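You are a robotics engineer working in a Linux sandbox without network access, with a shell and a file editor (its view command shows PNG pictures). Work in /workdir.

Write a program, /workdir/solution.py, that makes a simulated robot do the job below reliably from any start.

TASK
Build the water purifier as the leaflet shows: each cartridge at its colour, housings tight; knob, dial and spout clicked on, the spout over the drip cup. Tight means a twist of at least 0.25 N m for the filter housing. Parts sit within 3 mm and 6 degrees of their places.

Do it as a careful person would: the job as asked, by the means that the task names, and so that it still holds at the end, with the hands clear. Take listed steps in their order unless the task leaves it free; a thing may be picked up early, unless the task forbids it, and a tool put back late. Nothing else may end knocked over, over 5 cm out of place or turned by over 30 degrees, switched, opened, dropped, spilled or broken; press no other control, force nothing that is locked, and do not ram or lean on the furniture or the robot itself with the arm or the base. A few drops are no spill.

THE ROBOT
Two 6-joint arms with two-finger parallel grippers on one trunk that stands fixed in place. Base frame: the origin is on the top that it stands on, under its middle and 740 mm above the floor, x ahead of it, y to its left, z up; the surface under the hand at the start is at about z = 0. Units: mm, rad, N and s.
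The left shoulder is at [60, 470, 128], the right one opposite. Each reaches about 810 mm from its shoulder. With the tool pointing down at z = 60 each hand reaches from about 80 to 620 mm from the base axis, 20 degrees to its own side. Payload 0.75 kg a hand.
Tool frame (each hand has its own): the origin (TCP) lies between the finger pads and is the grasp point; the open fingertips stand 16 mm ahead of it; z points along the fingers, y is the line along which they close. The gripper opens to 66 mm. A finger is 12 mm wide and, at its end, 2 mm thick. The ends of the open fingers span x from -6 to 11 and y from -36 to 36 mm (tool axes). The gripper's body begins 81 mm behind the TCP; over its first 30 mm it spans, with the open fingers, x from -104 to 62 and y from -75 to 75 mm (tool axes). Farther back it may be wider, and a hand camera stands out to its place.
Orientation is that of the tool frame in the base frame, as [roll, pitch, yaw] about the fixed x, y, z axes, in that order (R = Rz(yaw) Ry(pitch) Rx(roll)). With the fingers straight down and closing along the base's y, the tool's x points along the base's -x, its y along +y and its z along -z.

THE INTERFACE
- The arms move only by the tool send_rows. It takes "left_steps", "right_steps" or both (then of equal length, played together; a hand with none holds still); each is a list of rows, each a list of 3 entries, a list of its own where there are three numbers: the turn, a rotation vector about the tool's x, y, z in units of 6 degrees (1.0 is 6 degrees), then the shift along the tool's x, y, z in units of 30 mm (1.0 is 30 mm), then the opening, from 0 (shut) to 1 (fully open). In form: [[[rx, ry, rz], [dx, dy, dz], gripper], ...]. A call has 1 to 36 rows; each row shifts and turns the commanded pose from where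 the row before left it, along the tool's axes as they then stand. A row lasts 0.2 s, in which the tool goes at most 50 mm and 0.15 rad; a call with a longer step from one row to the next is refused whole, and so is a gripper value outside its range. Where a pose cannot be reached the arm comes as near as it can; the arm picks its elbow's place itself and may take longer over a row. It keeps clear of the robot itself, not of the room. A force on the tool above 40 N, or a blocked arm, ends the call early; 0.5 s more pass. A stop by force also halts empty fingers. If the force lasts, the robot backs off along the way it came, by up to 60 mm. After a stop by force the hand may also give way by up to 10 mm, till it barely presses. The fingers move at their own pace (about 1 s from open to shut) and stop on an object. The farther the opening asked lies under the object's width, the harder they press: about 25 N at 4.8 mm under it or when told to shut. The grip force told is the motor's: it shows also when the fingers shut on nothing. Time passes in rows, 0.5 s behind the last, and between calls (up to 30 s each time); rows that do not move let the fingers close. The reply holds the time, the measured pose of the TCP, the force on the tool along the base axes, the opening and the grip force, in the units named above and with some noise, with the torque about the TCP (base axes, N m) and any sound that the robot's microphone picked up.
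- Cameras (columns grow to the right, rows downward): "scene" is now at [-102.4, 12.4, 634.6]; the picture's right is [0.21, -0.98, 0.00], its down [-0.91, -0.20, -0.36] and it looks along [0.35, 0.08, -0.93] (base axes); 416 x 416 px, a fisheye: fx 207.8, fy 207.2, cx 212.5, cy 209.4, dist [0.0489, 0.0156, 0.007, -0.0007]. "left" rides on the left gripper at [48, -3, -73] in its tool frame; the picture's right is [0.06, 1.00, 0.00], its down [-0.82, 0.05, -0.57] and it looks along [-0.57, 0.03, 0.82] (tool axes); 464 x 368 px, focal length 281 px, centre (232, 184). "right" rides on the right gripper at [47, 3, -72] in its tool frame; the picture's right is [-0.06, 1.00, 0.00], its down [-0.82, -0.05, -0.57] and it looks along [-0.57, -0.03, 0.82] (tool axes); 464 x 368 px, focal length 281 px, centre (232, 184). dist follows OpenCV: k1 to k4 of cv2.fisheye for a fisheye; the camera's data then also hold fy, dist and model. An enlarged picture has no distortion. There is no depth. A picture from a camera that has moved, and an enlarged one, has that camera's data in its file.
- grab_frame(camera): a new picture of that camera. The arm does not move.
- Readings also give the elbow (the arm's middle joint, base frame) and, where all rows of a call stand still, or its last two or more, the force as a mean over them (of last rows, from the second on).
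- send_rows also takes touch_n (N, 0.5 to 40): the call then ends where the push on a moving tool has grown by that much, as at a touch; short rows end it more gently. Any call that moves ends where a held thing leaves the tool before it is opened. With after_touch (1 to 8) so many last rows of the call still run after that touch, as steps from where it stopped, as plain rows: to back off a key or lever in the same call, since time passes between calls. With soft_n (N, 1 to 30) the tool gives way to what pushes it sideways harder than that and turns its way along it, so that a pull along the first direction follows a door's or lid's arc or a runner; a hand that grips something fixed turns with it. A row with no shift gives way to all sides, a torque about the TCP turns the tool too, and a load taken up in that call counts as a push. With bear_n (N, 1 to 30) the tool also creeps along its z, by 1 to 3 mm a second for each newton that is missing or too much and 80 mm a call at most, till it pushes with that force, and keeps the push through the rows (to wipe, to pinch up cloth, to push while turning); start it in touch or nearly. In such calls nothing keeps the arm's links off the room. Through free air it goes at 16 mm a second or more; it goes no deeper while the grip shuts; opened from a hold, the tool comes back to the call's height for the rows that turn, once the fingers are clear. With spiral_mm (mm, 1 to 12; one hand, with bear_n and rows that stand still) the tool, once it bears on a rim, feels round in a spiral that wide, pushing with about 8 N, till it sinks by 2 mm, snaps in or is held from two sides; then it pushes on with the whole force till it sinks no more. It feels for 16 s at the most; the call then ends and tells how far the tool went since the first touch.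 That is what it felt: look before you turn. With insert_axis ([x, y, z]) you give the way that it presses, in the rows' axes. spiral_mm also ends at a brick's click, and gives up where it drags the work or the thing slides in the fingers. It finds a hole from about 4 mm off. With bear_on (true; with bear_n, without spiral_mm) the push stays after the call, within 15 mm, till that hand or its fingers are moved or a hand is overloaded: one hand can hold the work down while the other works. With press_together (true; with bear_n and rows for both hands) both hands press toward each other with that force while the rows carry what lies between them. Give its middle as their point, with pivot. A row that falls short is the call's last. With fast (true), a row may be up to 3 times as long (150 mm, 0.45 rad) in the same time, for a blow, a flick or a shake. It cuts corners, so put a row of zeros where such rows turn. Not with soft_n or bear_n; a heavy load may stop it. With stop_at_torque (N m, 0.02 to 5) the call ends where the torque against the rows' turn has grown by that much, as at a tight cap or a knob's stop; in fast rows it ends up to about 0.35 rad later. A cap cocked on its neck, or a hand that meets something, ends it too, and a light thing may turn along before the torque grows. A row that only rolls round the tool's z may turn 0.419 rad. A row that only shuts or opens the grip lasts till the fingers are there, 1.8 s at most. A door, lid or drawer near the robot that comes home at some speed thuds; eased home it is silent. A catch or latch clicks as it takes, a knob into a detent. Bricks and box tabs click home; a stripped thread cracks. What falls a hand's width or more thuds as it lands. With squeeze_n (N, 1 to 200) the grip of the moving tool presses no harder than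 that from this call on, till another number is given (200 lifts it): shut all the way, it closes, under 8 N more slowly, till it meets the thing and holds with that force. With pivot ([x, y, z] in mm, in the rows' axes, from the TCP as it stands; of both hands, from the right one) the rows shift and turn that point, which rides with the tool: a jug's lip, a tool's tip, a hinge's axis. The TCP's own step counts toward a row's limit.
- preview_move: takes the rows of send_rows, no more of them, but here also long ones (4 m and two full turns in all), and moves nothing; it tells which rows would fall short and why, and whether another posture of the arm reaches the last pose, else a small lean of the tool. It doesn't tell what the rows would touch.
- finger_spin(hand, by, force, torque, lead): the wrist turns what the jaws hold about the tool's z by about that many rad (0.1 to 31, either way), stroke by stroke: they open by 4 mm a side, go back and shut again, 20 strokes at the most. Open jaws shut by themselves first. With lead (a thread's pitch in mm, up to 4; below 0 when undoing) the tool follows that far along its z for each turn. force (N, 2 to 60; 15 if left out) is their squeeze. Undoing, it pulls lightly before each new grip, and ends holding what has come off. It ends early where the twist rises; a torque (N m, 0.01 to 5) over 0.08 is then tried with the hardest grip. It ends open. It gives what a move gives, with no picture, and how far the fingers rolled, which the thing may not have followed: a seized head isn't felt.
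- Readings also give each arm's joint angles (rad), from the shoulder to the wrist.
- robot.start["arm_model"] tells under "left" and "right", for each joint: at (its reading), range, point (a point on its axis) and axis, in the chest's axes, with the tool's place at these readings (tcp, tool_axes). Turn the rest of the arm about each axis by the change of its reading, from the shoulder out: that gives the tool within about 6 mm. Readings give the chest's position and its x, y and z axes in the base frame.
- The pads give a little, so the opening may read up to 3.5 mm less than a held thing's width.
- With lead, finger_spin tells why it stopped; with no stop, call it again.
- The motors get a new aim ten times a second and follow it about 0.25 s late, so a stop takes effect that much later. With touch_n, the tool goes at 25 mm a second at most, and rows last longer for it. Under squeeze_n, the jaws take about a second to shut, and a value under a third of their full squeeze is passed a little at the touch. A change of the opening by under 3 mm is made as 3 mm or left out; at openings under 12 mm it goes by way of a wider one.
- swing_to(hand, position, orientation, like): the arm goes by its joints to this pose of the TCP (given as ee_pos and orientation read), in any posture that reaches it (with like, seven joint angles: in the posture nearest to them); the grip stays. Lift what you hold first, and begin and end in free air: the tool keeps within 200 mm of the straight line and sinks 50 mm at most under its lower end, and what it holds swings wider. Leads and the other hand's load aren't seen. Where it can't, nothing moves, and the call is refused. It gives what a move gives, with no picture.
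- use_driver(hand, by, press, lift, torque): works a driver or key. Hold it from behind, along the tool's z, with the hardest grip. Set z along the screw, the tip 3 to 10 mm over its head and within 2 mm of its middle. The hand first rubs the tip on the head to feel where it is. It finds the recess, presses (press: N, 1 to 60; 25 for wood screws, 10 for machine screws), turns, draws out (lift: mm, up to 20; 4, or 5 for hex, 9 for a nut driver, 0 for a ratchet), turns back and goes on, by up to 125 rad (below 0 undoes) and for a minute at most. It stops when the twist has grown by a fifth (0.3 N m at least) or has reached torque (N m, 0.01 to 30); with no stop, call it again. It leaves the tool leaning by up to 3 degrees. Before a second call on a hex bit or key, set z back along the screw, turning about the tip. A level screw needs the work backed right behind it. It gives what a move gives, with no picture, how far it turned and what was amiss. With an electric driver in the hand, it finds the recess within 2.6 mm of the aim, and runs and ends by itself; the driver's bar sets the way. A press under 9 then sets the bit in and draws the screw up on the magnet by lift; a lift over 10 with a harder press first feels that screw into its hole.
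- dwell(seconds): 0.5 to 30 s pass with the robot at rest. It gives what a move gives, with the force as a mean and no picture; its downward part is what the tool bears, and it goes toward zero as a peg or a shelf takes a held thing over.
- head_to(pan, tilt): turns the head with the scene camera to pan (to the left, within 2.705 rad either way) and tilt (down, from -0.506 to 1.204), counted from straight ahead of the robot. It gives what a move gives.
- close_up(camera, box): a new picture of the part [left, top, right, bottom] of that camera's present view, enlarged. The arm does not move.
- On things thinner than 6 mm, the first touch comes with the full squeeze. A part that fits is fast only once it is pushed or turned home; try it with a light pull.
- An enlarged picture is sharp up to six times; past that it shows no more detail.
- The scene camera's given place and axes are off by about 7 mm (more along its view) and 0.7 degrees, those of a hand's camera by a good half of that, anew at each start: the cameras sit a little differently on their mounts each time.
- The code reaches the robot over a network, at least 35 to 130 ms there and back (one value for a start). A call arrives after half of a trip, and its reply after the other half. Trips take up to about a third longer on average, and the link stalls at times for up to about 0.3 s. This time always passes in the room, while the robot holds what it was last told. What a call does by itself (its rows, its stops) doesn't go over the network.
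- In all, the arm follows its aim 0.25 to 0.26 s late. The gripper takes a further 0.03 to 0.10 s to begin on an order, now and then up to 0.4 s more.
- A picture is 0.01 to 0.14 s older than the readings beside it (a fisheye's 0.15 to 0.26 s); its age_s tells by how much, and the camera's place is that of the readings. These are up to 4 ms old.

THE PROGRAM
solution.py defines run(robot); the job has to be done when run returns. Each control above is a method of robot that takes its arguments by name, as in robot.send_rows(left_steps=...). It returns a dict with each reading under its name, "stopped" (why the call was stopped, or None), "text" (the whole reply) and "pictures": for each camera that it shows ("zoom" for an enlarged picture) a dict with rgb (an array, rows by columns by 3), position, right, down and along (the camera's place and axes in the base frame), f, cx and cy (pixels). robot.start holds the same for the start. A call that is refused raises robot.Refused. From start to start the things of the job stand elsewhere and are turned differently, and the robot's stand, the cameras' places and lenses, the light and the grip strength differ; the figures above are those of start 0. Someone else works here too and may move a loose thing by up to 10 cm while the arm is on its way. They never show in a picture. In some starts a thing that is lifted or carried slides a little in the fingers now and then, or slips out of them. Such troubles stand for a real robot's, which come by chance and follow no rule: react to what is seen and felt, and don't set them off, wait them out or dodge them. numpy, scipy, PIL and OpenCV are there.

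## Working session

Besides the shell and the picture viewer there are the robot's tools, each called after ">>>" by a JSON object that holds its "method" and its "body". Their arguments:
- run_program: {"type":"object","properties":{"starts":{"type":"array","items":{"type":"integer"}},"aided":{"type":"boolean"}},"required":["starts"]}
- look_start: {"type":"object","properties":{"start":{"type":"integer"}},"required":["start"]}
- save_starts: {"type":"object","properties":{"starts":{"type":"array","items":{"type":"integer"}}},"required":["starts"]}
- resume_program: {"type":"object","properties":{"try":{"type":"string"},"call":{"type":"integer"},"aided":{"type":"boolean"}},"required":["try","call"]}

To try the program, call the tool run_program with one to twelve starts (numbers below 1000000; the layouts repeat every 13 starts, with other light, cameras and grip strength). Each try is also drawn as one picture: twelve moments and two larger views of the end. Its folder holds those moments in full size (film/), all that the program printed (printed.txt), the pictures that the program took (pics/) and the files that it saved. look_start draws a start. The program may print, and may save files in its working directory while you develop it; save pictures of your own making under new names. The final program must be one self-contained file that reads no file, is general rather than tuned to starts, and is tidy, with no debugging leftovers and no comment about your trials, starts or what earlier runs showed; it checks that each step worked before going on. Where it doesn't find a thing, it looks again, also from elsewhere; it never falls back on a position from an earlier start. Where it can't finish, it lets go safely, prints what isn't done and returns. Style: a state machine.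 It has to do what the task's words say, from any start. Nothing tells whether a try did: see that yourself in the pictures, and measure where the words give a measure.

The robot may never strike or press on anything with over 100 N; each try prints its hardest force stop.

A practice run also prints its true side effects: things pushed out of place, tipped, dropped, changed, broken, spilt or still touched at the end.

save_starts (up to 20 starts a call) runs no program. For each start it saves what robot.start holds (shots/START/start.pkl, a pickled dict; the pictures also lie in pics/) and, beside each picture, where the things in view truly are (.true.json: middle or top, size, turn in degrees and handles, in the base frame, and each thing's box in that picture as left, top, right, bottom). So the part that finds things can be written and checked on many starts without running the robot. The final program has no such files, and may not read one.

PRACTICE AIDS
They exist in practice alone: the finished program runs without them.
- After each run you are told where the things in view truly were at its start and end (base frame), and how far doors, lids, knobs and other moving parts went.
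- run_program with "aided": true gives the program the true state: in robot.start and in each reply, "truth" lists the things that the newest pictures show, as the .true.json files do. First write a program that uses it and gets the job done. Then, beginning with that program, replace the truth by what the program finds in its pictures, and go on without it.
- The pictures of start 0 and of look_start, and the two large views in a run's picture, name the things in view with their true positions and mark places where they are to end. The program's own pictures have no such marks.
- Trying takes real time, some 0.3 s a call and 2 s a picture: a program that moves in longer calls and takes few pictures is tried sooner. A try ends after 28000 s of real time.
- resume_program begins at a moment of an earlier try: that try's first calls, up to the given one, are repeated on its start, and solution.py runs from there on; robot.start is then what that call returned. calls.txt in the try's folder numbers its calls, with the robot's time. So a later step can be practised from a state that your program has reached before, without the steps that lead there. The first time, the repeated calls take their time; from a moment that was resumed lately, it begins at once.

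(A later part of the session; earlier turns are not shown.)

```bash
cd /workdir; sed -n 480,600p dev/src/80_job.py; cat dev/src/65_scan.py
```

```text
        if part.turned < THREAD - 1.9:
            sweep, pace = min(sweep, THREAD - 1.5 - part.turned), 0.14
        angles = np.linspace(0, sweep, int(sweep / pace) + 2)[1:]
        before = arm.pose
        stopped = arm.follow(self.along_stroke(angles, part.turned + angles), free=False, stop_at_torque=0.15)
        tight = stopped and self.twist()
        swept = (np.arctan2(*before[1::-1, 1]) - np.arctan2(*arm.pose[1::-1, 1]) + 0.3) % (2 * np.pi) - 0.3
        part.turned += swept
        say('screw', stopped, 'turned %.2f' % part.turned, arm.reads('moment'), arm.opening)  #dev
        arm.set_jaw(FULL_OPENING if tight else LOOSE)
        if stopped:
            arm.rest()
        if tight:
            return self.leave_housing
        if part.turned > 2 * THREAD:
            part.home = False
            raise Trouble(f"the {part.name} does not take the thread")
        arm.follow(self.along_stroke(np.linspace(swept, 0, int(abs(swept) / SPIN_STEP) + 2), part.turned))
        return self.screw

    def twist(self):
        """Turns on in small steps. Returns whether the housing holds against the twist."""
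        for step in range(8):
            about = -UP @ self.arm.pose[:3, :3] * 0.02 / (6 * DEG)
            self.arm.send([[about.tolist(), [0, 0, 0], 0.0]] + [[[0, 0, 0], [0, 0, 0], 0.0]] * 3)
            twist = self.arm.reads("moment")[2]
            say('twist', self.arm.reads('moment'), self.arm.joints[5])  #dev
            if twist > TWIST or step > 1 and twist < 0.3:
                break
        return twist > TWIST

    def leave_housing(self):
        part = self.part
        self.arm.glide(self.over_housing(self.arm.pose), 60)
        if part.turned < THREAD - 1.2:
            raise Trouble(f"the {part.name} binds before the end of its thread")
        part.pose, part.done = self.bench.base @ part.seat, True
        return self.choose

    # states: when something has gone wrong

    def recover(self, trouble):
        """The state to go on with after a trouble."""
        print(f"setback: {trouble}")
        if self.part is None:
            self.false_starts += 1
            return self.orient if self.false_starts < MOST_TRIES else self.give_up
        self.part.tries += 1
        if self.part.tries > MOST_TRIES:
            return self.give_up
        return self.withdraw if self.grip is not None and self.holds() else self.retreat

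    def rise_clear(self):
        """Lifts the held part off whatever it is on."""
        entry = self.bench.entry(self.part, self.arm.pose @ self.grip)
        self.arm.rest()
        if entry:
            self.arm.glide(shifted(self.arm.pose, UP * (entry + HOVER)), 30)

    def withdraw(self):
        """Lifts the part off and tries again, now and then with a new grip."""
        self.rise_clear()
        self.check_hold()
        self.measure_grip()
        if self.part.tries % 3 == 0 and self.kind is not SWAN_NECK:
            self.move = self.bench.plan_rest(self.part, self.arm, self.grip)
        return self.bring

    def retreat(self):
        """Opens the empty hand and takes it back."""
        if self.grip is not None:
            self.part.pose, self.part.tumbled, self.grip = None, True, None
        if self.move is not None:
            arm, self.move = self.arm, None
            arm.set_jaw(max(arm.opening, FULL_OPENING if self.part.home else spread_for(self.kind, letting_go=True)))
            arm.rest()
            ways = np.array([backed(arm.pose, 75 if self.part.home else 45), shifted(arm.pose, 45 * UP)])
            able = arm.solve(ways)[1] > -0.1
            if able.any() and arm.pose[2, 3] < 180:
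                arm.glide(ways[able.argmax()], 40)
        return self.choose

    def give_up(self):
        """Sets down what is held and takes the hands away."""
        try:
            if self.grip is not None and self.holds():
                self.rise_clear()
                self.move = self.bench.plan_rest(self.part, self.arm, self.grip)
                self.go(self.arm, self.over_goal(max(self.entry + HOVER, LIFT)))
                self.set_down()
        except (Trouble, self.rig.robot.Refused) as trouble:
            print(f"setback: {trouble}")
        with suppress(Trouble, self.rig.robot.Refused):
            self.retreat()
        return self.finish

    def finish(self):
        """Takes the hands clear and tells what is left."""
        with suppress(Trouble, self.rig.robot.Refused):
            self.park()
        left = [part.name for part in (self.bench.parts if self.bench else leaflet_steps()) if not part.done]
        print("not done: " + ", ".join(left) if left else "the purifier is built")


def run(robot):
    job = Job(robot)
    state = job.orient
    while state:
        try:
            state = state()
        except (Trouble, robot.Refused) as trouble:
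            state = job.recover(trouble)
# ---------------------------------------------------------- finding things

def tones(view):
    """Per pixel: how much lighter and how much bluer it is than the bare table around it."""
    small = np.log(cv2.resize(view.rgb, None, fx=1 / 8, fy=1 / 8, interpolation=cv2.INTER_AREA).clip(4))
    shown = cv2.resize(view.free, small.shape[1::-1], interpolation=cv2.INTER_AREA)[..., None]
    table = np.median(small[shown[..., 0] > 0.9], axis=0)
    for reach, width in ((30, 0.2), (16, 0.1), (9, 0.06), (6, 0.05)):
        off = small - table
        unlike = (off ** 2 + 8 * (off - off.mean(2, keepdims=True)) ** 2).mean(2, keepdims=True)
        weight = shown * np.exp(-unlike / width ** 2)
        table = table + blurred(weight * off, reach) / (blurred(weight, reach)[..., None] + 0.01)
    tone = np.log(blurred(view.rgb, 1.0).clip(4)) - cv2.resize(table, view.rgb.shape[1::-1])
    return np.dstack([tone.mean(2), tone[..., 2] - tone[..., 0]]).astype(np.float32)


def turned(pose, step, limit=360):
    return pose_of(turn(2, np.arange(0, limit, step) * DEG)) @ pose


def postures(shape):
    """The ways in which a shape rests on a level top over the origin: as it is laid out, and after a fall."""
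    def resting(axes, height):
        return pose_of(axes, UP * height - axes @ shape.centre)

    if shape is SPOUT:
        return [], [turned(resting(turn(1, 3 * DEG) @ turn(0, side * np.pi / 2) @ turn(1, -np.pi / 2), 7.5), 6)
                    for side in (-1, 1)]
    upright, inverted = (resting(turn(0, angle), shape.height / 2)[None] for angle in (0, np.pi))
    lying = turned(resting(turn(1, np.pi / 2), shape.radius - 1), 7.5, 180 if shape is CARTRIDGE else 360)
    return {RING: ([upright], []), CARTRIDGE: ([upright], [lying]), HOUSING: ([lying, upright], [inverted])}.get(
        shape, ([upright], [inverted, lying]))


class Scan:
    """A picture of the table in which the things of the job are looked for."""
    spots = grid(np.arange(20, 700, 2.5), np.arange(-620, 621, 2.5))

    def __init__(self, view, bench):
        self.view, self.bench = view, bench
        self.tones = tones(view)
        self.places = np.c_[self.spots, bench.floor(self.spots)]

    def coloured(self, colour):
        low, high = zip(*colour)
        return (cv2.inRange(self.tones, low, high) > 0) * self.view.free

    def seen(self, points, solids):
        """Which of the points the picture shows."""
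        seen = self.view.shows(points)
        for solid in solids:
            seen &= ~solid.hides(points, self.view.eye, 0.0)
        return seen

    def judge(self, shape, colour, pose, others):
        """Fits a shape near a pose. Returns how well it matches (at most 1) and the fit."""
        fit = fit_shape([self.view], shape, pose, [0.004, 0.004, 0.08, 5, 5, 0.5], 4, others)
        samples = carry(fit.pose, shape.samples)
        seen = self.seen(samples, others)
        if not seen.any() or clearance(samples, others) < -4:
            return 0.0, fit
        share = look_up(self.coloured(colour), self.view.project(samples[seen])[0]).mean()
        return fit.found * min(share / 0.75, 1) * min(fit.visible / 0.7, 1) ** 0.5, fit

    def search(self, shape, colour, ways, others, places=None):
        """The best match of a shape that rests in one of the given ways at one of the places."""
        places = self.places if places is None else places
        mask = self.coloured(colour)
        near = blurred(mask, 0.7 * shape.radius * self.view.f / self.view.eye[2])
        centres = places + UP * carry(ways[0], shape.centre)[2]
        keep = look_up(near, self.view.project(centres)[0]) > 0.06
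        keep[keep] = clearance(centres[keep, None], others) > 0
        poses = []
        for way in ways:
            pixels = self.view.project(places[keep, None] + carry(way, shape.samples[::2]))[0]
            poses.append(shifted(way, places[keep][look_up(mask, pixels).mean(1) > 0.4]))
        guesses = best_poses(self.view, shape, np.concatenate(poses), 1.5 if len(ways) == 1 else 2.0, 12, 6)
        return max((self.judge(shape, colour, pose, others) for pose in guesses),
                   key=lambda match: match[0], default=(0.0, None))

    def find_leaflet(self):
        """The leaflet as a leaning card and the stand behind it, by its lower edge."""
        bright = cv2.morphologyEx(self.coloured(PALE), cv2.MORPH_OPEN, np.ones((3, 3))).astype(np.uint8)
        outline = self.view.project(carry(self.bench.base, grid((-166, 166), (-79, 79), (0, DECK))))[0]
        cv2.fillConvexPoly(bright, cv2.convexHull(outline.astype(np.int32)), 0)
        _, labels, stats, _ = cv2.connectedComponentsWithStats(bright)
        card = labels == 1 + np.argmax((stats[1:, cv2.CC_STAT_TOP] < 8) * stats[1:, cv2.CC_STAT_AREA])
        columns = np.flatnonzero(card.any(0))
        rays = self.view.rays(np.c_[columns, len(card) - card[::-1, columns].argmax(0)])
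        edge = self.view.eye - rays * self.view.eye[2] / rays[:, 2:]
        slope = theilslopes(edge[:, 0], edge[:, 1])[0]
        offset = np.median(edge[:, 0] - slope * edge[:, 1])
        edge = edge[np.abs(edge[:, 0] - slope * edge[:, 1] - offset) < 6, 1]
        middle, half = (edge.min() + edge.max()) / 2, np.ptp(edge) / 2 + 5
        foot = pose_of(turn(2, -np.arctan(slope)), (offset + slope * middle, middle, 0))
        return [box((0, -half, -5), (150, half, 320)).placed(foot @ pose_of(turn(1, 30 * DEG)))]

    def find_base(self):
        """Follows the base if it has been shifted."""
        bench = self.bench
        for steps in (np.zeros((1, 6)), grid([0], [0], span(0.5, 0.025), span(120, 4), span(120, 4), [0])):
            for pose in best_poses(self.view, BASE, nudged(bench.base, steps), 2.5, 3, 10):
                on_it = [solid.placed(pose @ inverse(bench.base))
                         for part in bench.parts if part.home for solid in part.solids]
                fit = fit_shape([self.view], BASE, pose, [0.002, 0.002, 0.03, 6, 6, 0.5], 6, on_it)
                if fit.visible < 0.04 and len(steps) == 1:
                    return
                if fit.found > 0.55 and fit.visible > 0.04:
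                    say('head base %.2f %.2f' % (fit.found, fit.visible), step_between(bench.base, fit.pose) * (150, 150, 150, 1, 1, 1))  #dev
                    if np.linalg.norm(step_between(bench.base, fit.pose) * (150, 150, 150, 1, 1, 1)) > 2.5:
                        bench.move_base(level(fit.pose))
                    return
        raise Trouble("the base is not to be seen")

    def find_stand(self, shape):
        """Finds the rings' board or the spout's block, unless it is still where it was."""
        stands = self.bench.stands
        known = stands.pop(shape, None)
        others = self.bench.solids(*(part for part in self.bench.parts if not part.home))
        if known is None or self.judge(shape, WOOD, known, others)[0] < 0.25:
            score, fit = self.search(shape, WOOD, turned(np.eye(4), 4, 180), others, self.places[::3] * (1, 1, 0))
            known = fit.pose if score > 0.25 else known
        if known is not None:
            stands[shape] = known
        self.places = np.c_[self.spots, self.bench.floor(self.spots)]

    def still_there(self, part):
        """Whether a part lies where it is thought to, or may lie hidden there."""
        others = self.bench.solids(part)
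        score, fit = self.judge(part.kind.shape, part.colour, part.pose, others)
        hidden = self.seen(carry(part.pose, part.kind.shape.samples), others).mean() < 0.5
        return hidden or score > 0.35 and np.linalg.norm(step_between(part.pose, fit.pose)[3:]) < 8

    def find_part(self, part):
        """Looks for a part all over the picture."""
        shape, others = part.kind.shape, self.bench.solids(part)
        usual, fallen = ([(ways, None) for ways in group] for group in postures(shape))
        if shape is SPOUT and PEG_BLOCK in self.bench.stands:
            around = self.bench.stands[PEG_BLOCK][:3, 3] + grid(span(24, 2), span(24, 2), [0])
            usual = [(turned(pose_of(SPOUT_ON_PEG[:3, :3], UP * SPOUT_ON_PEG[2, 3]), 5), around)]
        best = 0.4
        for searches, needed in ((usual, 0.42), (fallen, 0.55)):
            if part.pose is not None and not part.tumbled:
                break
            for ways, places in searches:
                score, fit = self.search(shape, part.colour, ways, others, places)
                say('   search', part.name, '%.2f' % score, fit and (fit.pose[:3, 3], round(fit.pose[2, 2]), float(round(fit.found, 2)), float(round(fit.visible, 2))))  #dev
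                if score > max(best, needed):
                    best, part.pose = score, fit.pose

    def find_loose_things(self):
        """Checks the stands and the loose parts that are known, and looks for the others, the tall ones first."""
        for shape in (RING_BOARD, PEG_BLOCK):
            self.find_stand(shape)
        loose = [part for part in self.bench.parts if not part.home]
        for part in loose:
            if part.pose is not None and not self.bench.entry(part, part.pose) and not self.still_there(part):
                part.pose = None
        for part in sorted(loose, key=lambda part: (part.kind is not FILTER, -part.kind.shape.size)):
            if part.pose is None:
                self.find_part(part)
```

```bash
cd /workdir; cat dev/src/10_geometry.py dev/src/30_vision.py
```

```text
"""Builds the three-stage water purifier of the leaflet.

The program finds the parts with the head camera, calibrates both arms on the
purifier's base, and then runs a state machine over the leaflet's steps. Each
part is looked at again by the hand before it is taken, measured in the
fingers, brought over its place, felt home and checked.

Units are mm, rad and N. A pose is a 4 x 4 matrix in the robot's base frame.
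"""
from contextlib import suppress
from dataclasses import dataclass, field
from functools import cache

import cv2
import numpy as np
from scipy.optimize import least_squares
from scipy.spatial.transform import Rotation
from scipy.stats import theilslopes

# ---------------------------------------------------------------- geometry

X_AXIS, Y_AXIS, UP = np.eye(3)
DEG = np.pi / 180


def unit(v):
    return v / np.maximum(np.linalg.norm(v, axis=-1, keepdims=True), 1e-9)


def wrap(angle):
    return (angle + np.pi) % (2 * np.pi) - np.pi


def angle_between(a, b):
    return np.arccos(np.clip(np.sum(unit(a) * unit(b), axis=-1), -1, 1))


def turn(axis, angle):
    """Rotation matrices about coordinate axis 0, 1 or 2."""
    angle = np.asarray(angle, float)
    i, j = (axis + 1) % 3, (axis + 2) % 3
    m = np.zeros(angle.shape + (3, 3))
    m[..., axis, axis] = 1
    m[..., i, i] = m[..., j, j] = np.cos(angle)
    m[..., j, i] = np.sin(angle)
    m[..., i, j] = -m[..., j, i]
    return m


def rotation(vector):
    return Rotation.from_rotvec(vector).as_matrix()


def rotation_vector(matrix):
    return Rotation.from_matrix(matrix).as_rotvec()


def swing(a, b):
    """The smallest rotation that takes direction a to direction b."""
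    return rotation(unit(np.cross(a, b)) * angle_between(a, b))


def pose_of(axes=np.eye(3), place=(0, 0, 0)):
    axes, place = np.asarray(axes, float), np.asarray(place, float)
    pose = np.zeros(np.broadcast_shapes(axes.shape[:-2], place.shape[:-1]) + (4, 4))
    pose[..., :3, :3], pose[..., :3, 3], pose[..., 3, 3] = axes, place, 1
    return pose


def inverse(pose):
    axes = np.swapaxes(pose[..., :3, :3], -1, -2)
    return pose_of(axes, -(axes @ pose[..., :3, 3:])[..., 0])


def carry(pose, points):
    """Points of a pose's own frame in the outer frame."""
    return np.asarray(points, float) @ pose[:3, :3].T + pose[:3, 3]


def shifted(pose, by):
    return pose_of(pose[..., :3, :3], pose[..., :3, 3] + by)


def nudged(pose, step):
    """The pose turned about its own origin by step[:3] and shifted by step[3:], in outer axes."""
    step = np.asarray(step, float)
    return pose_of(rotation(step[..., :3]) @ pose[:3, :3], pose[:3, 3] + step[..., 3:])


def step_between(a, b):
    """The step that nudges pose a onto pose b."""
    return np.r_[rotation_vector(b[:3, :3] @ a[:3, :3].T), b[:3, 3] - a[:3, 3]]


def heading(pose):
    return np.arctan2(pose[1, 0], pose[0, 0])


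def grid(*axes):
    return np.stack(np.meshgrid(*axes, indexing="ij"), -1).reshape(-1, len(axes))


def span(half, step):
    count = int(half / step)
    return np.arange(-count, count + 1) * step


@dataclass
class Solid:
    """A cylinder (radius, half height) or a box (three half sizes) about a pose."""
    pose: np.ndarray
    half: tuple

    def placed(self, pose):
        return Solid(pose @ self.pose, self.half)

    def distance(self, points):
        p = np.abs((points - self.pose[:3, 3]) @ self.pose[:3, :3])
        if len(self.half) == 2:
            p = np.stack([np.hypot(p[..., 0], p[..., 1]), p[..., 2]], -1)
        d = p - self.half
        return np.linalg.norm(np.maximum(d, 0), axis=-1) + np.minimum(d.max(-1), 0)

    def hides(self, points, eye, margin):
        """Whether the lines of sight from the eye to the points pass through the solid."""
        back = inverse(self.pose)
        p = carry(back, points)
        d = carry(back, eye) - p
        d[np.abs(d) < 1e-9] = 1e-9
        half = np.add(self.half, margin)
        flat = slice(2, 3) if len(half) == 2 else slice(0, 3)
        limit = half[-1:] if len(half) == 2 else half
        a, b = (-limit - p[:, flat]) / d[:, flat], (limit - p[:, flat]) / d[:, flat]
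        enter, leave = np.minimum(a, b).max(1), np.maximum(a, b).min(1)
        if len(half) == 2:
            dd = (d[:, :2] ** 2).sum(1)
            middle = -(p[:, :2] * d[:, :2]).sum(1) / dd
            chord = middle ** 2 - ((p[:, :2] ** 2).sum(1) - half[0] ** 2) / dd
            root = np.sqrt(np.maximum(chord, 0))
            enter, leave = np.maximum(enter, middle - root), np.minimum(leave, middle + root)
        return (np.maximum(enter, 0) < leave) & (leave < 1)


def cylinder(radius, low, high, at=(0, 0)):
    return Solid(pose_of(place=(*at, (low + high) / 2)), (radius, (high - low) / 2))


def box(low, high):
    return Solid(pose_of(place=np.add(low, high) / 2), tuple(np.subtract(high, low) / 2))


def rod(start, end, radius):
    along = np.subtract(end, start)
    return Solid(pose_of(swing(UP, along), np.add(start, end) / 2), (radius, np.linalg.norm(along) / 2))


# ------------------------------------------------------------------ vision

def look_up(image, pixels):
    """Bilinear samples of an image at pixel positions of any shape."""
    flat = (pixels.reshape(-1, 2) - 0.5).astype(np.float32)
    padded = np.resize(flat, (-(-len(flat) // 1024), 1024, 2)) if len(flat) else np.zeros((1, 1, 2), np.float32)
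    values = cv2.remap(image, padded, None, cv2.INTER_LINEAR, borderMode=cv2.BORDER_CONSTANT)
    return values.reshape((-1,) + image.shape[2:])[:len(flat)].reshape(pixels.shape[:-1] + image.shape[2:])


def blurred(image, sigma):
    return cv2.GaussianBlur(image, (0, 0), sigma)


class View:
    """A pinhole picture, the pose of its camera and a mask of the pixels that show the room."""

    def __init__(self, rgb, f, centre, pose, free=None):
        self.rgb = np.asarray(rgb, np.float32)
        self.f, self.centre, self.pose = f, np.array(centre, float), pose
        self.free = np.ones(self.rgb.shape[:2], np.float32) if free is None else free
        self.free[:3], self.free[-3:], self.free[:, :3], self.free[:, -3:] = 0, 0, 0, 0
        self.cache = {}

    @property
    def eye(self):
        return self.pose[:3, 3]

    def project(self, points):
        c = (points - self.eye) @ self.pose[:3, :3]
        depth = np.maximum(c[..., 2], 1.0)
        return self.centre + self.f * c[..., :2] / depth[..., None], depth

    def rays(self, pixels):
        flat = (pixels - self.centre) / self.f
        return np.concatenate([flat, np.ones_like(flat[..., :1])], -1) @ self.pose[:3, :3].T

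    def shows(self, points):
        return look_up(self.free, self.project(points)[0]) > 0.99

    def cover(self, points, margin):
        """Masks the outline of the points out."""
        pixels = np.clip(self.project(points)[0], -2e4, 2e4)
        hull = cv2.convexHull(pixels.astype(np.int32))
        cv2.fillConvexPoly(self.free, hull, 0)
        cv2.polylines(self.free, [hull], True, 0, 2 * int(margin) + 1)
        self.cache = {}

    def slopes(self, sigma):
        """Per pixel: the colour gradient's energy, its doubled direction (two values),
        the brightness gradient (two values), the brightness, and the energy of mere grain."""
        if sigma not in self.cache:
            soft = blurred(self.rgb, sigma)
            gx, gy = (cv2.Sobel(soft, -1, 1 - i, i, scale=1 / 8) for i in (0, 1))
            xx, yy, xy = (gx * gx).mean(2), (gy * gy).mean(2), (gx * gy).mean(2)
            grain = 5 * np.percentile((xx + yy)[self.free > 0][::7], 35) + (0.35 / sigma) ** 2
            self.cache[sigma] = (np.dstack([xx + yy, xx - yy, 2 * xy]) * self.free[..., None],
                                 np.dstack([gx.mean(2), gy.mean(2), soft.mean(2)]), grain)
        return self.cache[sigma]

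    def directions(self, sigma):
        """Per pixel, whatever the contrast: the edge's doubled and its signed direction."""
        if (sigma, 0) not in self.cache:
            energy, bright, grain = self.slopes(sigma)
            scale = energy[..., :1] + grain
            self.cache[sigma, 0] = np.dstack([energy[..., 1:] / scale,
                                              bright[..., :2] / np.sqrt(scale) * self.free[..., None]])
        return self.cache[sigma, 0]


def in_picture(view, poses, edges):
    """Pixels, depths and unit normals (out of the dark side) of a shape's edges at one or more poses."""
    relative = inverse(view.pose) @ poses
    axes = np.swapaxes(relative[..., :3, :3], -1, -2).astype(np.float32)
    points = edges[:, :3].astype(np.float32) @ axes + relative[..., None, :3, 3].astype(np.float32)
    depth = np.maximum(points[..., 2:], 1.0)
    flat = points[..., :2] / depth
    along, out = (edges[:, i:i + 3].astype(np.float32) @ axes for i in (3, 6))
    along, out = along[..., :2] - flat * along[..., 2:], out[..., :2] - flat * out[..., 2:]
    normal = unit(np.stack([along[..., 1], -along[..., 0]], -1))
    normal *= np.where((normal * out).sum(-1, keepdims=True) < 0, -1, 1)
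    return view.centre + view.f * flat, depth[..., 0], normal


def doubled(normal):
    return np.stack([normal[..., 0] ** 2 - normal[..., 1] ** 2, 2 * normal[..., 0] * normal[..., 1]], -1)


def agreement(view, shape, poses, sigma, count):
    """How well the picture's edges run along the shape's, for many poses at once (at most 1)."""
    poses = poses.copy()
    eyes = np.einsum("nji,nj->ni", poses[:, :3, :3], view.eye - poses[:, :3, 3])
    if shape.round:
        poses[:, :3, :3] = poses[:, :3, :3] @ turn(2, np.arctan2(eyes[:, 1], eyes[:, 0]))
        eyes = np.stack([np.hypot(eyes[:, 0], eyes[:, 1]), 0 * eyes[:, 0], eyes[:, 2]], 1)
    keys = np.round(unit(eyes) * 5).astype(int) @ (1, 16, 256)
    scores = np.zeros(len(poses))
    for key in np.unique(keys):
        members = np.flatnonzero(keys == key)
        edges = shape.edges(eyes[members].mean(0))
        edges = edges[edges[:, 10] != DARK_LINE]
        shares = np.cumsum(edges[:, 9]) / edges[:, 9].sum()
        edges = edges[np.searchsorted(shares, (np.arange(count) + 0.5) / count)]
        for some in np.array_split(members, 1 + len(members) * count // 200000):
            pixels, _, normal = in_picture(view, poses[some], edges)
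            found = look_up(view.directions(sigma), pixels)
            score = (found[..., :2] * doubled(normal)).sum(-1)
            wrong_way = (edges[:, 10] == DARK_INSIDE) & ((found[..., 2:] * normal).sum(-1) < 0)
            scores[some] = np.where(wrong_way, 0, np.maximum(score, -0.2)).mean(1)
    return scores


def best_poses(view, shape, poses, sigma, wanted, apart):
    """The few poses out of many that agree best with the picture, each unlike the better ones."""
    if len(poses) > 3000:
        rough = agreement(view, shape, poses, sigma, 20)
        poses = poses[np.argsort(-rough)[:max(3000, len(poses) // 25)]]
    if not len(poses):
        return []
    poses = poses[np.argsort(-agreement(view, shape, poses, sigma, 100))]
    marks = poses[:, :3, 3:] + poses[:, :3, :3] @ np.diag([0.0 if shape.round else 60.0, 0.0, 60.0])
    chosen, left = [], np.ones(len(poses), bool)
    while left.any() and len(chosen) < wanted:
        i = np.argmax(left)
        chosen.append(poses[i])
        left &= np.linalg.norm(marks - marks[i], axis=1).max(1) > apart
    return chosen


@dataclass
class Fit:
    """A shape's pose, the shares of its visible edges and of its outline that were found there,
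    the share of its edges that is visible, and the information matrix of a step from that pose."""
    pose: np.ndarray
    found: float = 0.0
    outline: float = 0.0
    visible: float = 0.0
    information: np.ndarray = field(default_factory=lambda: np.zeros((6, 6)))


def edge_candidates(view, edges, pixels, normal, reach):
    """For each edge point: the offsets (px) along its normal of the best few edges, and their strengths."""
    energy, bright, grain = view.slopes(1.0)
    step = 0.5 if reach < 8 else 1.0
    offsets = span(reach + 1, step)
    line = pixels[:, None] + offsets[:, None] * normal[:, None]
    found, shade = look_up(energy, line), look_up(bright, line)
    aligned = (found[..., 1:] * doubled(normal)[:, None]).sum(-1)
    height = np.sqrt(np.maximum(found[..., 0] + aligned, 0) / 2)
    strength = np.maximum(aligned, 0) / (found[..., 0] + grain)
    rising = (shade[..., :2] * normal[:, None]).sum(-1) > 0
    strength[(edges[:, 10:] == DARK_INSIDE) & ~rising] = 0
    thin = edges[:, 10] == DARK_LINE
    height[thin] = -shade[thin, :, 2]
    k = int(2 / step)
    dip = np.roll(shade[thin, :, 2], k, 1) + np.roll(shade[thin, :, 2], -k, 1) - 2 * shade[thin, :, 2]
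    strength[thin] = np.maximum(dip, 0) ** 2 / (dip ** 2 + 16 * grain)
    before, here, after = height[:, :-2], height[:, 1:-1], height[:, 2:]
    places = offsets[1:-1] + step * 0.5 * (after - before) / np.maximum(2 * here - before - after, 1e-6)
    strength = (strength[:, 1:-1] * ((here > before) & (here >= after))) ** 2
    contrast = np.where(thin[:, None], 1.0, here) * (strength > 0)
    strength *= (contrast / np.maximum(contrast.max(1, keepdims=True), 1e-6)) ** 0.3
    best = np.argsort(-strength, 1)[:, :5]
    strength = np.take_along_axis(strength, best, 1)
    return np.take_along_axis(places, best, 1) * (strength > 0), strength


def fit_shape(views, shape, pose, spread, reach, blockers=(), expected=None, axes=np.eye(3)):
    """Moves a shape till its edges lie on those of the pictures.

    spread: how far it may turn (three angles) and shift (three lengths) from the expected pose,
    about and along the given axes. reach: how far off its edges may be at first, in mm."""
    expected = pose if expected is None else expected
    both = np.kron(np.eye(2), axes)
    prior = both @ np.diag(1 / np.square(spread)) @ both.T
    result = Fit(pose)
    for reach in [reach * 0.55 ** i for i in range(int(np.log(max(reach, 0.6) / 0.6) / 0.6) + 1)] + [0.0]:
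        measured, total = [], 0.0
        for view in views:
            edges = shape.edges(carry(inverse(pose), view.eye))
            total += edges[:, 9].sum()
            edges = edges[view.shows(carry(pose, edges[:, :3]))]
            for solid in blockers:
                edges = edges[~solid.hides(carry(pose, edges[:, :3]), view.eye, 1.5)]
            if len(edges) < 6:
                continue
            pixels, depth, normal = in_picture(view, pose, edges)
            scale = view.f / np.median(depth)
            width = np.clip(reach * scale / 2, max(0.8, 0.15 * scale), 25)
            places, strength = edge_candidates(view, edges, pixels, normal, 2.5 * width)
            measured.append((view, edges, pixels, normal, places, strength, width, np.hypot(1.0, 0.2 * scale)))
        if not measured:
            return Fit(pose)
        for _ in range(4):
            information, pull, found, visible = np.zeros((6, 6)), np.zeros(6), np.zeros(2), np.full(2, 1e-9)
            for view, edges, pixels, normal, places, strength, width, noise in measured:
                points = carry(pose, edges[:, :3])
                now, depth = view.project(points)
                misses = places - ((now - pixels) * normal).sum(1, keepdims=True)
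                belief = strength * np.exp(-0.5 * (misses / width) ** 2)
                sure = belief.sum(1) / (belief.sum(1) + 0.15)
                miss = (belief * misses).sum(1) / (belief.sum(1) + 1e-9)
                lean = -((now - view.centre) * normal).sum(1, keepdims=True)
                slope = np.hstack([normal * view.f, lean]) / depth[:, None] @ view.pose[:3, :3].T
                jacobian = np.hstack([np.cross(points - pose[:3, 3], slope), slope])
                weighted = jacobian.T * (edges[:, 9] * sure / max(noise, width / 2) ** 2)
                information += weighted @ jacobian
                pull += weighted @ miss
                weights = np.array([edges[:, 9], edges[:, 9] == 1])
                found += weights @ np.minimum(belief.max(1) / 0.5, 1)
                visible += weights.sum(1)
            pose = nudged(pose, np.linalg.solve(information + prior, pull + prior @ step_between(pose, expected)))
        result = Fit(pose, *(found / visible), visible[0] / total, information)
    return result


def seek_shape(views, shape, poses, spread, blockers=(), axes=np.eye(3), likely=()):
    """The fit of a shape near one of many poses; near a likely one unless its outline lies clearly better elsewhere."""
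    fits = [fit_shape(views, shape, guess, spread, 2.5, blockers, axes=axes)
            for guess in [*likely, *best_poses(views[0], shape, poses, 1.0, 10, 2.5)]]
    say('   seek', ' '.join('%.2f' % fit.outline for fit in fits))  #dev
    return fits[np.argmax([0.8 * fit.outline + 0.2 * fit.found + 0.1 * (i < len(likely)) for i, fit in enumerate(fits)])]
```

```bash
cd /workdir; cat dev/src/20_shapes.py
```

```text
# ------------------------------------------------------------------ shapes
# A shape tells the edges that an eye sees of it, as rows of
# (x, y, z, direction along the edge, direction out of the edge's dark side, weight, kind).

ANY_EDGE, DARK_INSIDE, DARK_LINE = 0, 1, 2


def edge_rows(points, along, out=0.0, weight=1.0, kind=ANY_EDGE):
    rows = np.zeros((len(points), 11))
    rows[:, :3], rows[:, 3:6], rows[:, 6:9], rows[:, 9], rows[:, 10] = points, along, out, weight, kind
    return rows


def line_edge(start, end, pitch, **looks):
    along = np.subtract(end, start)
    count = max(2, int(np.linalg.norm(along) / pitch))
    share = (np.arange(count)[:, None] + 0.5) / count
    return edge_rows(np.add(start, share * along), unit(along), **looks)


def sides(half):
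    """Of a rectangle's sides: the outward and the lengthwise direction, the distance and the half length."""
    return [(sign * out, along, reach, length) for sign in (-1, 1)
            for out, along, reach, length in ((X_AXIS, Y_AXIS, *half), (Y_AXIS, X_AXIS, *half[::-1]))]


class Lathe:
    """A turned shape. Its profile (radius, height, how plainly that corner shows) runs
    outward along the bottom, up the outside and inward over the top. Its colour is
    sampled on a cylinder within it (radius, lowest and highest point)."""
    round = True

    def __init__(self, profile, kind=ANY_EDGE, pitch=2.5, within=(0, 0, 0)):
        self.profile = np.array(profile, float)
        self.kind, self.pitch = kind, pitch
        corners = self.profile[:, :2]
        self.radius, self.height = corners.max(0)
        self.centre, self.size = UP * self.height / 2, np.hypot(2 * self.radius, self.height)
        run = np.roll(corners, -1, 0) - corners
        self.normals = unit(np.stack([run[:, 1], -run[:, 0]], 1))
        self.solids = self.blinds = [cylinder(self.radius, 0, self.height)]
        bore = corners[:, 0].min()
        if bore > self.height / 2:
            wall = carry(pose_of(place=self.centre), turn(2, np.arange(13) * 30 * DEG)[..., 0] * (bore + self.radius) / 2)
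            self.blinds = [rod(a, b, np.hypot(self.radius - bore, self.height) / 2.4) for a, b in zip(wall, wall[1:])]
        angles = np.arange(34) * 2.4
        self.samples = np.c_[within[0] * np.cos(angles), within[0] * np.sin(angles), np.linspace(*within[1:], 34)]
        section = np.zeros((int(self.height * 8) + 16, int(self.radius * 8) + 16), np.uint8)
        cv2.fillPoly(section, [np.round(corners * 8 + (0, 8)).astype(np.int32)], 1)
        self.section = cv2.erode(section, np.ones((5, 5), np.uint8))

    def hidden(self, points, eye):
        steps = np.geomspace(0.7, 2 * self.radius + self.height, 28)[:, None, None]
        p = points + steps * unit(eye - points)
        row = np.clip(p[..., 2] * 8 + 8.5, 0, self.section.shape[0] - 1).astype(int)
        column = np.clip(np.hypot(p[..., 0], p[..., 1]) * 8 + 0.5, 0, self.section.shape[1] - 1).astype(int)
        return self.section[row, column].any(0)

    def edges(self, eye):
        rows = []
        away, bearing = np.hypot(eye[0], eye[1]), np.arctan2(eye[1], eye[0])
        for i, (r, z, plain) in enumerate(self.profile):
            before, after = self.normals[i - 1], self.normals[i]
            if r > 0 and plain >= 0:
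                a = np.linspace(0, 2 * np.pi, max(12, int(2 * np.pi * r / self.pitch)), endpoint=False)
                out = np.stack([np.cos(a), np.sin(a), 0 * a], 1)
                sight = np.stack([out @ eye - r, np.full(len(a), eye[2] - z)], 1)
                faces = (sight @ before > 0).astype(int) + (sight @ after > 0)
                convex = before[0] * after[1] - before[1] * after[0] > 0
                outline = (faces == 1) & convex
                weight = np.where(outline, 1.0, plain * (faces == 2))
                outer = outline & (r >= self.radius - 2)
                circle = edge_rows(r * out + z * UP, np.cross(UP, out), out, weight, self.kind * outer)
                rows.append(circle[weight > 0])
            r2, z2 = self.profile[(i + 1) % len(self.profile), :2]
            if after[0] > 0.9 and z2 - z > self.pitch:
                reach = (r - after[1] * (eye[2] - z) / after[0]) / max(away, 1e-6)
                for side in (-1, 1) if abs(reach) < 1 else ():
                    a = bearing + side * np.arccos(reach)
                    out = np.array([np.cos(a), np.sin(a), 0])
                    rows.append(line_edge(r * out + z * UP, r2 * out + z2 * UP, self.pitch, out=out,
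                                          kind=self.kind * (r >= self.radius - 2)))
        rows = np.concatenate(rows)
        return rows[~self.hidden(rows[:, :3], eye)]


class ClearLathe(Lathe):
    """A clear turned shape on an opaque nut. The edges of the nut and of the hollow show through it."""

    def __init__(self, profile, hollow, nut, within):
        super().__init__(profile, within=within)
        self.hollow, self.nut = hollow, nut
        self.solids, self.blinds = self.solids + nut.solids, nut.blinds
        self.radius = nut.radius

    def edges(self, eye):
        nut, rows = self.nut.edges(eye), super().edges(eye)
        if np.linalg.norm(eye) < 500:  # from farther off the wall's two edges run into one
            nut[:, 9] *= 0.6
            rows = np.concatenate([rows, self.hollow.edges(eye)])
        return np.concatenate([rows[~self.nut.hidden(rows[:, :3], eye)], nut])


DECK = 26.0
HEAD = Lathe([(0, 0, 0), (22.6, 0, 0), (23.5, 14.7, 0), (7.3, 14.7, 0), (7.3, 27.8, 0.2), (5.3, 30, 0.3), (0, 30, 0)],
             DARK_INSIDE)
POST = Lathe([(0, 0, 0), (9, 0, 0), (9, 2, 0), (4, 2, 0), (4, 11.8, 0.2), (0, 11.8, 0)], DARK_INSIDE, 1.5)
STUB = Lathe([(0, 0, 0), (8.7, 0, 0), (8.7, 10.3, 0.2), (6, 10.3, 0), (6, 25, 0.2), (0, 25, 0)], DARK_INSIDE, 1.5)
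SEAT = Lathe([(27.7, 0, -1), (30, 0, -1), (30, 5, 0.3), (28, 5, 0.3)], pitch=5)


class PurifierBase:
    """The base: x runs along it toward the spout, y toward the heads, and z = 0 is the table."""
    round = False
    half = (162.0, 75.0)
    heads = [np.array([x, 35.0, DECK]) for x in (-115.0, -31.0, 53.0)]
    labels = [np.array([x, -8.0, DECK]) for x in (-115.0, -31.0, 53.0)]
    dial_post = np.array([-115.0, -43.0, DECK])
    knob_post = np.array([49.0, -43.0, DECK])
    stub = np.array([127.0, 35.0, DECK])
    seat = np.array([122.0, -34.0, DECK])

    def __init__(self):
        self.features = [(HEAD, at) for at in self.heads] + [
            (POST, self.dial_post), (POST, self.knob_post), (STUB, self.stub), (SEAT, self.seat)]
        self.bosses = [cylinder(23.4, DECK, DECK + 15, at[:2]) for at in self.heads]
        self.bosses += [cylinder(7.3, DECK, DECK + 30, at[:2]) for at in self.heads]
        self.bosses += [cylinder(8, DECK, DECK + 25, self.stub[:2])]
        self.bosses += [cylinder(4.5, DECK, DECK + 12, at[:2]) for at in (self.dial_post, self.knob_post)]
        self.solids = [box((-162, -75, 0), (162, 75, DECK)), cylinder(30, 0, DECK + 5, self.seat[:2])] + self.bosses

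    def edges(self, eye):
        rows = []
        for i, middle in enumerate(self.labels):
            half, kind = ((32.3, 7.35), DARK_LINE) if i == 0 else ((32.8, 7.85), DARK_INSIDE)
            for out, along, reach, length in sides(half):
                at = middle + out * reach
                rows.append(line_edge(at - along * (length - 1.5), at + along * (length - 1.5), 2.5,
                                      out=out, kind=kind))
        for out, along, reach, length in sides((160.7, 74.4)):
            if eye @ out < reach - 5:
                at = out * reach + UP * (DECK - 1.8)
                rows.append(line_edge(at - along * (length - 10), at + along * (length - 10), 7,
                                      out=-out, weight=0.3, kind=DARK_INSIDE))
        rows = np.concatenate(rows)
        for boss in self.bosses:
            rows = rows[~boss.hides(rows[:, :3], eye, 1.0)]
        rows = [rows]
        for shape, at in self.features:
            rows.append(shape.edges(eye - at))
            rows[-1][:, :3] += at
        return np.concatenate(rows)


class Slab:
    """A square-edged block that lies on z = 0."""
    round = False

    def __init__(self, half_length, half_width, height, pitch=2.5):
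        self.half, self.height, self.pitch = (half_length, half_width), height, pitch
        self.solids = [box((-half_length, -half_width, 0), (half_length, half_width, height))]
        self.centre, self.radius = UP * height / 2, half_width
        self.samples = grid(np.linspace(4 - half_length, half_length - 4, 9),
                            np.linspace(4 - half_width, half_width - 4, 4), [height])

    def edges(self, eye):
        rows = []
        for out, along, reach, length in sides(self.half):
            ends = [out * reach + sign * along * length for sign in (-1, 1)]
            facing = eye @ out > reach
            rows.append(line_edge(*(ends + UP * self.height), self.pitch, weight=0.5 if facing else 1.0))
            if facing:
                rows.append(line_edge(*ends, self.pitch, weight=0.5))
        return np.concatenate(rows)


class SwanNeck:
    """The spout: a socket about z, and a tube that rises from it, arches along x and points down again."""
    round = False

    def __init__(self, socket, tube, top, reach, bends, mouth):
        self.socket, self.tube, self.reach = socket, tube, reach
        self.radius, self.height = reach / 2 + socket.radius, top + tube
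        self.centre, self.size = np.array([reach / 2, 0, top / 2]), np.hypot(2 * self.radius, self.height)
        arc = np.linspace(0, np.pi / 2, 9)
        corner = np.stack([1 - np.cos(arc), 0 * arc, np.sin(arc) - 1], 1)
        line = np.vstack([(0, 0, socket.height), corner * bends[0] + (0, 0, top),
                          corner[::-1] * (-bends[1], 0, bends[1]) + (reach, 0, top), (reach, 0, mouth)])
        run = np.r_[0, np.cumsum(np.linalg.norm(np.diff(line, axis=0), axis=1))]
        self.middle = np.stack([np.interp(np.linspace(0, run[-1], 90), run, c) for c in line.T], 1)
        self.samples = np.vstack([socket.samples[::4], self.middle[::3]])
        self.solids = self.blinds = socket.solids + [
            rod(line[a], line[b], tube + 1) for a, b in ((0, 1), (1, 5), (5, 9), (9, 10), (10, 14), (14, 18), (18, 19))]

    def edges(self, eye):
        along = unit(np.gradient(self.middle, axis=0))
        out = np.cross(along, unit(eye - self.middle))
        plain = np.linalg.norm(out, axis=1) > 0.3
        rows = [edge_rows(self.middle + side * self.tube * unit(out), along)[plain] for side in (-1, 1)]
        rows = np.concatenate(rows + [self.socket.edges(eye)])
        sight = unit(eye - rows[:, :3])[:, None]
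        gap = self.middle - rows[:, None, :3]
        ahead = (gap * sight).sum(-1)
        behind_tube = (ahead > 2) & ((gap ** 2).sum(-1) - ahead ** 2 < (self.tube - 0.6) ** 2)
        return rows[~behind_tube.any(1)]


class About:
    """A shape whose frame is shifted to another of its points."""
    round = False

    def __init__(self, shape, point):
        self.shape, self.point = shape, point

    def edges(self, eye):
        rows = self.shape.edges(eye + self.point)
        rows[:, :3] -= self.point
        return rows


class Fingers:
    """Both fingers at an opening, in the tool's frame."""
    round = False
    tip_near, tip_far = np.array([8.4, 0.25, 16.0]), np.array([-2.05, 0.2, 16.0])
    outer_near, inner_far = np.array([13.4, 12.5, -10.0]), np.array([-15.2, 3.9, -20.0])

    def __init__(self, opening):
        self.opening = opening

    def corners(self, points, side):
        return (np.array(points, float) + Y_AXIS * self.opening / 2) * (1, side, 1)

    def edges(self, eye):
        rows = []
        for side in (-1, 1):
            a, b, c, d = self.corners([self.outer_near, self.tip_near, self.tip_far, self.inner_far], side)
            inward = -side * Y_AXIS
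            rows += [line_edge(a, b + 0.1 * (a - b), 1.0, out=X_AXIS, kind=DARK_INSIDE),
                     line_edge(b + 0.1 * (c - b), c + 0.1 * (b - c), 0.7, out=inward, kind=DARK_INSIDE),
                     line_edge(c + 0.05 * (d - c), d, 1.3, out=inward, kind=DARK_INSIDE)]
        return np.concatenate(rows)

    def hulls(self):
        root = [(24, 2, -42), (24, 23, -42), (-24, 2, -42), (-24, 23, -42), (26, 3, -52), (26, 24, -52),
                (-26, 3, -52), (-26, 24, -52)]
        tip = [self.tip_near, self.tip_far, self.tip_near + 1.5 * Y_AXIS, self.outer_near, self.inner_far]
        carrier = [(27 * np.cos(a), y, 27 * np.sin(a) - 50) for a in np.arange(-1, 5) * 35 * DEG for y in (11, 50)]
        slide = grid((-22, 22), (3, 52), (-52, -78))
        return [self.corners(points, side) for points in (root + tip, carrier, slide) for side in (-1, 1)]


RING = Lathe([(24.8, 0, 0), (28.7, 0, 0), (29.5, 0.8, 0), (29.5, 4.2, 0), (28.7, 5, 0), (24.8, 5, 0), (24, 4.2, 0),
              (24, 0.8, 0)], DARK_INSIDE, within=(26.8, 2.5, 2.5))
CARTRIDGE = Lathe([(7.6, 0, 0.5), (19.3, 0, 0), (19.9, 1, 0), (19.8, 94.7, 0.7), (7.6, 94.7, 1)], within=(15, 4, 91))
NUT = Lathe([(23.9, 0, 0.5), (29.3, 0, 0.5), (29.3, 14, 0.5), (23.9, 14, 1)])
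HOLLOW = Lathe([(0, 14, -1), (23.7, 14, -1), (23.7, 105.6, 0.7), (21.4, 108, 0), (0, 108, -1)])
HOUSING = ClearLathe([(0, 14, -1), (27, 14, -1), (27, 107, 0), (26.2, 110, 0), (24, 112.2, 0), (21, 113, 0),
                      (0, 113, -1)], HOLLOW, NUT, within=(20, 35, 104))
DIAL = Lathe([(0, 0, 0), (19.7, 0, 0), (19.7, 12.4, 0.3), (18.5, 14, 0.3), (0, 14, 0)], pitch=2, within=(16, 4, 12))
KNOB = Lathe([(0, 0, 0), (14.6, 0, 0), (14.6, 18.3, 0.3), (13.5, 20, 0.3), (0, 20, 0)], pitch=1.7, within=(11, 4, 17))
CUP = Lathe([(0, 0, 0), (26, 0, 0), (27, 1, 0), (27, 22, 1), (24.1, 22, 1), (24.1, 17, 0.3), (20.9, 17, 0.5),
             (20.9, 5, 0.3), (0, 5, 0)], within=(21, 3, 14))
GRILLE = Lathe([(0, 0, 0), (22, 0, 0), (23.5, 1.5, 0), (23.5, 9, 0.7), (0, 9, 0)], within=(20.5, 7, 9))
COLLAR = Lathe([(9.5, 0, 0), (18, 0, 0), (18, 8, 0.5), (16, 10, 0.5), (9.5, 10, 1)], pitch=1.7, within=(13.5, 8, 10))
SOCKET = Lathe([(0, 0, 0), (11, 0, 0), (11, 29, 0.5), (10.4, 30.2, 0.5), (5, 30.2, -1), (0, 30.2, 0)], pitch=2,
               within=(7, 4, 27))
SPOUT = SwanNeck(SOCKET, tube=4.85, top=120.0, reach=68.0, bends=(37.0, 21.0), mouth=74.0)
RING_BOARD = Slab(125, 30.5, 7, pitch=5)
PEG_BLOCK = Slab(32, 28, 10)
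SPOUT_ON_PEG = pose_of(turn(1, 3.5 * DEG), (-13.5, 0, 12))
SPOUT_LOOSE = pose_of(turn(1, 5 * DEG), (-1.5, 0, -0.8))  # how it sags when it is let go on its stub
PEG_TOP = 37.0
RIBS = 14.0  # the height at which the rings lie on their board
RING_BOARD.solids.append(box((-125, -16, 0), (125, 16, RIBS - 1)))
BASE = PurifierBase()


# ------------------------------------------------------------------- parts

@dataclass(frozen=True)
class Hold:
    """A way to take a part."""
    height: float      # over its foot, where the pads meet its axis
    past: float = 0.0  # how far the fingertips reach beyond that point
    cost: float = 0.0
    sides: int = 1     # from how many sides, evenly spread
    out: float = 0.0   # how far that point lies off the axis, which makes for a poor push


@dataclass(frozen=True, eq=False)
class Kind:
    """A kind of part: how it is held and how it goes on."""
    shape: object
    width: float  # between the fingers
    holds: tuple
    rest: float   # height of its foot over the deck when it is home
    entry: float  # how far above that it first meets what it goes on
    drop: float = 0.0  # how far over its rest it is let go
    wall: float = 0.0  # radius at which it is taken by its wall
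    clicks: bool = False
    long: bool = False  # whether the hand that holds it sees too little of it


SEAL = Kind(RING, 5.5, (Hold(1.5),), rest=0, entry=16, drop=14, wall=27)
FILTER = Kind(CARTRIDGE, 40, (Hold(80, 8), Hold(60, 8, 0.3)), rest=16, entry=14)
BOWL = Kind(HOUSING, 54, (Hold(95, 8), Hold(65, 8, 0.3)), rest=5, entry=106, drop=10, long=True)
MONTH_DIAL = Kind(DIAL, 39.5, (Hold(3),), rest=3, entry=9, clicks=True)
FLOW_KNOB = Kind(KNOB, 29.5, (Hold(6),), rest=3, entry=9, clicks=True)
DRIP_CUP = Kind(CUP, 54, (Hold(9),), rest=0, entry=5)
DRIP_GRILLE = Kind(GRILLE, 47, (Hold(4.5),), rest=16, entry=6)
SPOUT_COLLAR = Kind(COLLAR, 36, (Hold(2),), rest=0, entry=25)
SWAN_NECK = Kind(SPOUT, 10, (Hold(88, 13, 0, 2), Hold(52, 11, 0.4, 24), Hold(52, 5, 0.8, 24),
                             Hold(120, 13, 0.2, 2, out=38)), rest=10.3, entry=15, clicks=True, long=True)

# Colours, as the ranges of lightness and of blueness against the table.
WHITE = (0.33, 2.0), (-0.25, 0.12)
PALE = (0.1, 2.0), (-0.2, 0.1)
GREY = (-0.9, -0.1), (-0.08, 0.12)
BLACK = (-4.0, -0.55), (-0.8, 0.25)
BLUE = (-0.8, 0.5), (0.6, 3.0)
CLEAR = (-0.45, 0.25), (0.05, 0.45)
ORANGE = (-0.8, 0.5), (-4.0, -1.25)
WOOD = (-0.9, 0.3), (-1.25, -0.45)
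CHROME = (-1.5, 2.0), (-0.45, -0.025)


@dataclass(eq=False)
class Part:
    name: str
    kind: Kind
    colour: tuple
    seat: np.ndarray         # where it belongs, in the frame of the purifier's base
    pose: np.ndarray = None  # where it is, if that is known
    home: bool = False       # whether it is on its seat
    done: bool = False       # whether it is also fast there
    tumbled: bool = False    # whether it may have fallen
    turned: float = 0.0      # how far it has been screwed on
    tries: int = 0

    @property
    def solids(self):
        return [solid.placed(self.pose) for solid in self.kind.shape.solids]

    @property
    def middle(self):
        return carry(self.pose, self.kind.shape.centre)


def leaflet_steps():
    """The parts in the leaflet's order."""
    steps = [(f"sealing ring {i + 1}", SEAL, BLACK, at) for i, at in enumerate(BASE.heads)]
    steps += [(f"{name} cartridge", FILTER, colour, at)
              for name, colour, at in zip(("sediment", "carbon", "membrane"), (WHITE, BLACK, BLUE), BASE.heads)]
    steps += [(f"filter housing {i + 1}", BOWL, CLEAR, BASE.heads[i]) for i in (1, 0, 2)]
    steps += [("month dial", MONTH_DIAL, ORANGE, BASE.dial_post), ("flow knob", FLOW_KNOB, BLUE, BASE.knob_post),
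              ("drip cup", DRIP_CUP, GREY, BASE.seat), ("drip grille", DRIP_GRILLE, PALE, BASE.seat),
              ("spout collar", SPOUT_COLLAR, CHROME, BASE.stub), ("spout", SWAN_NECK, CHROME, BASE.stub)]
    return [Part(name, kind, colour, pose_of(turn(2, -92 * DEG), at + UP * kind.rest))
            for name, kind, colour, at in steps]
```

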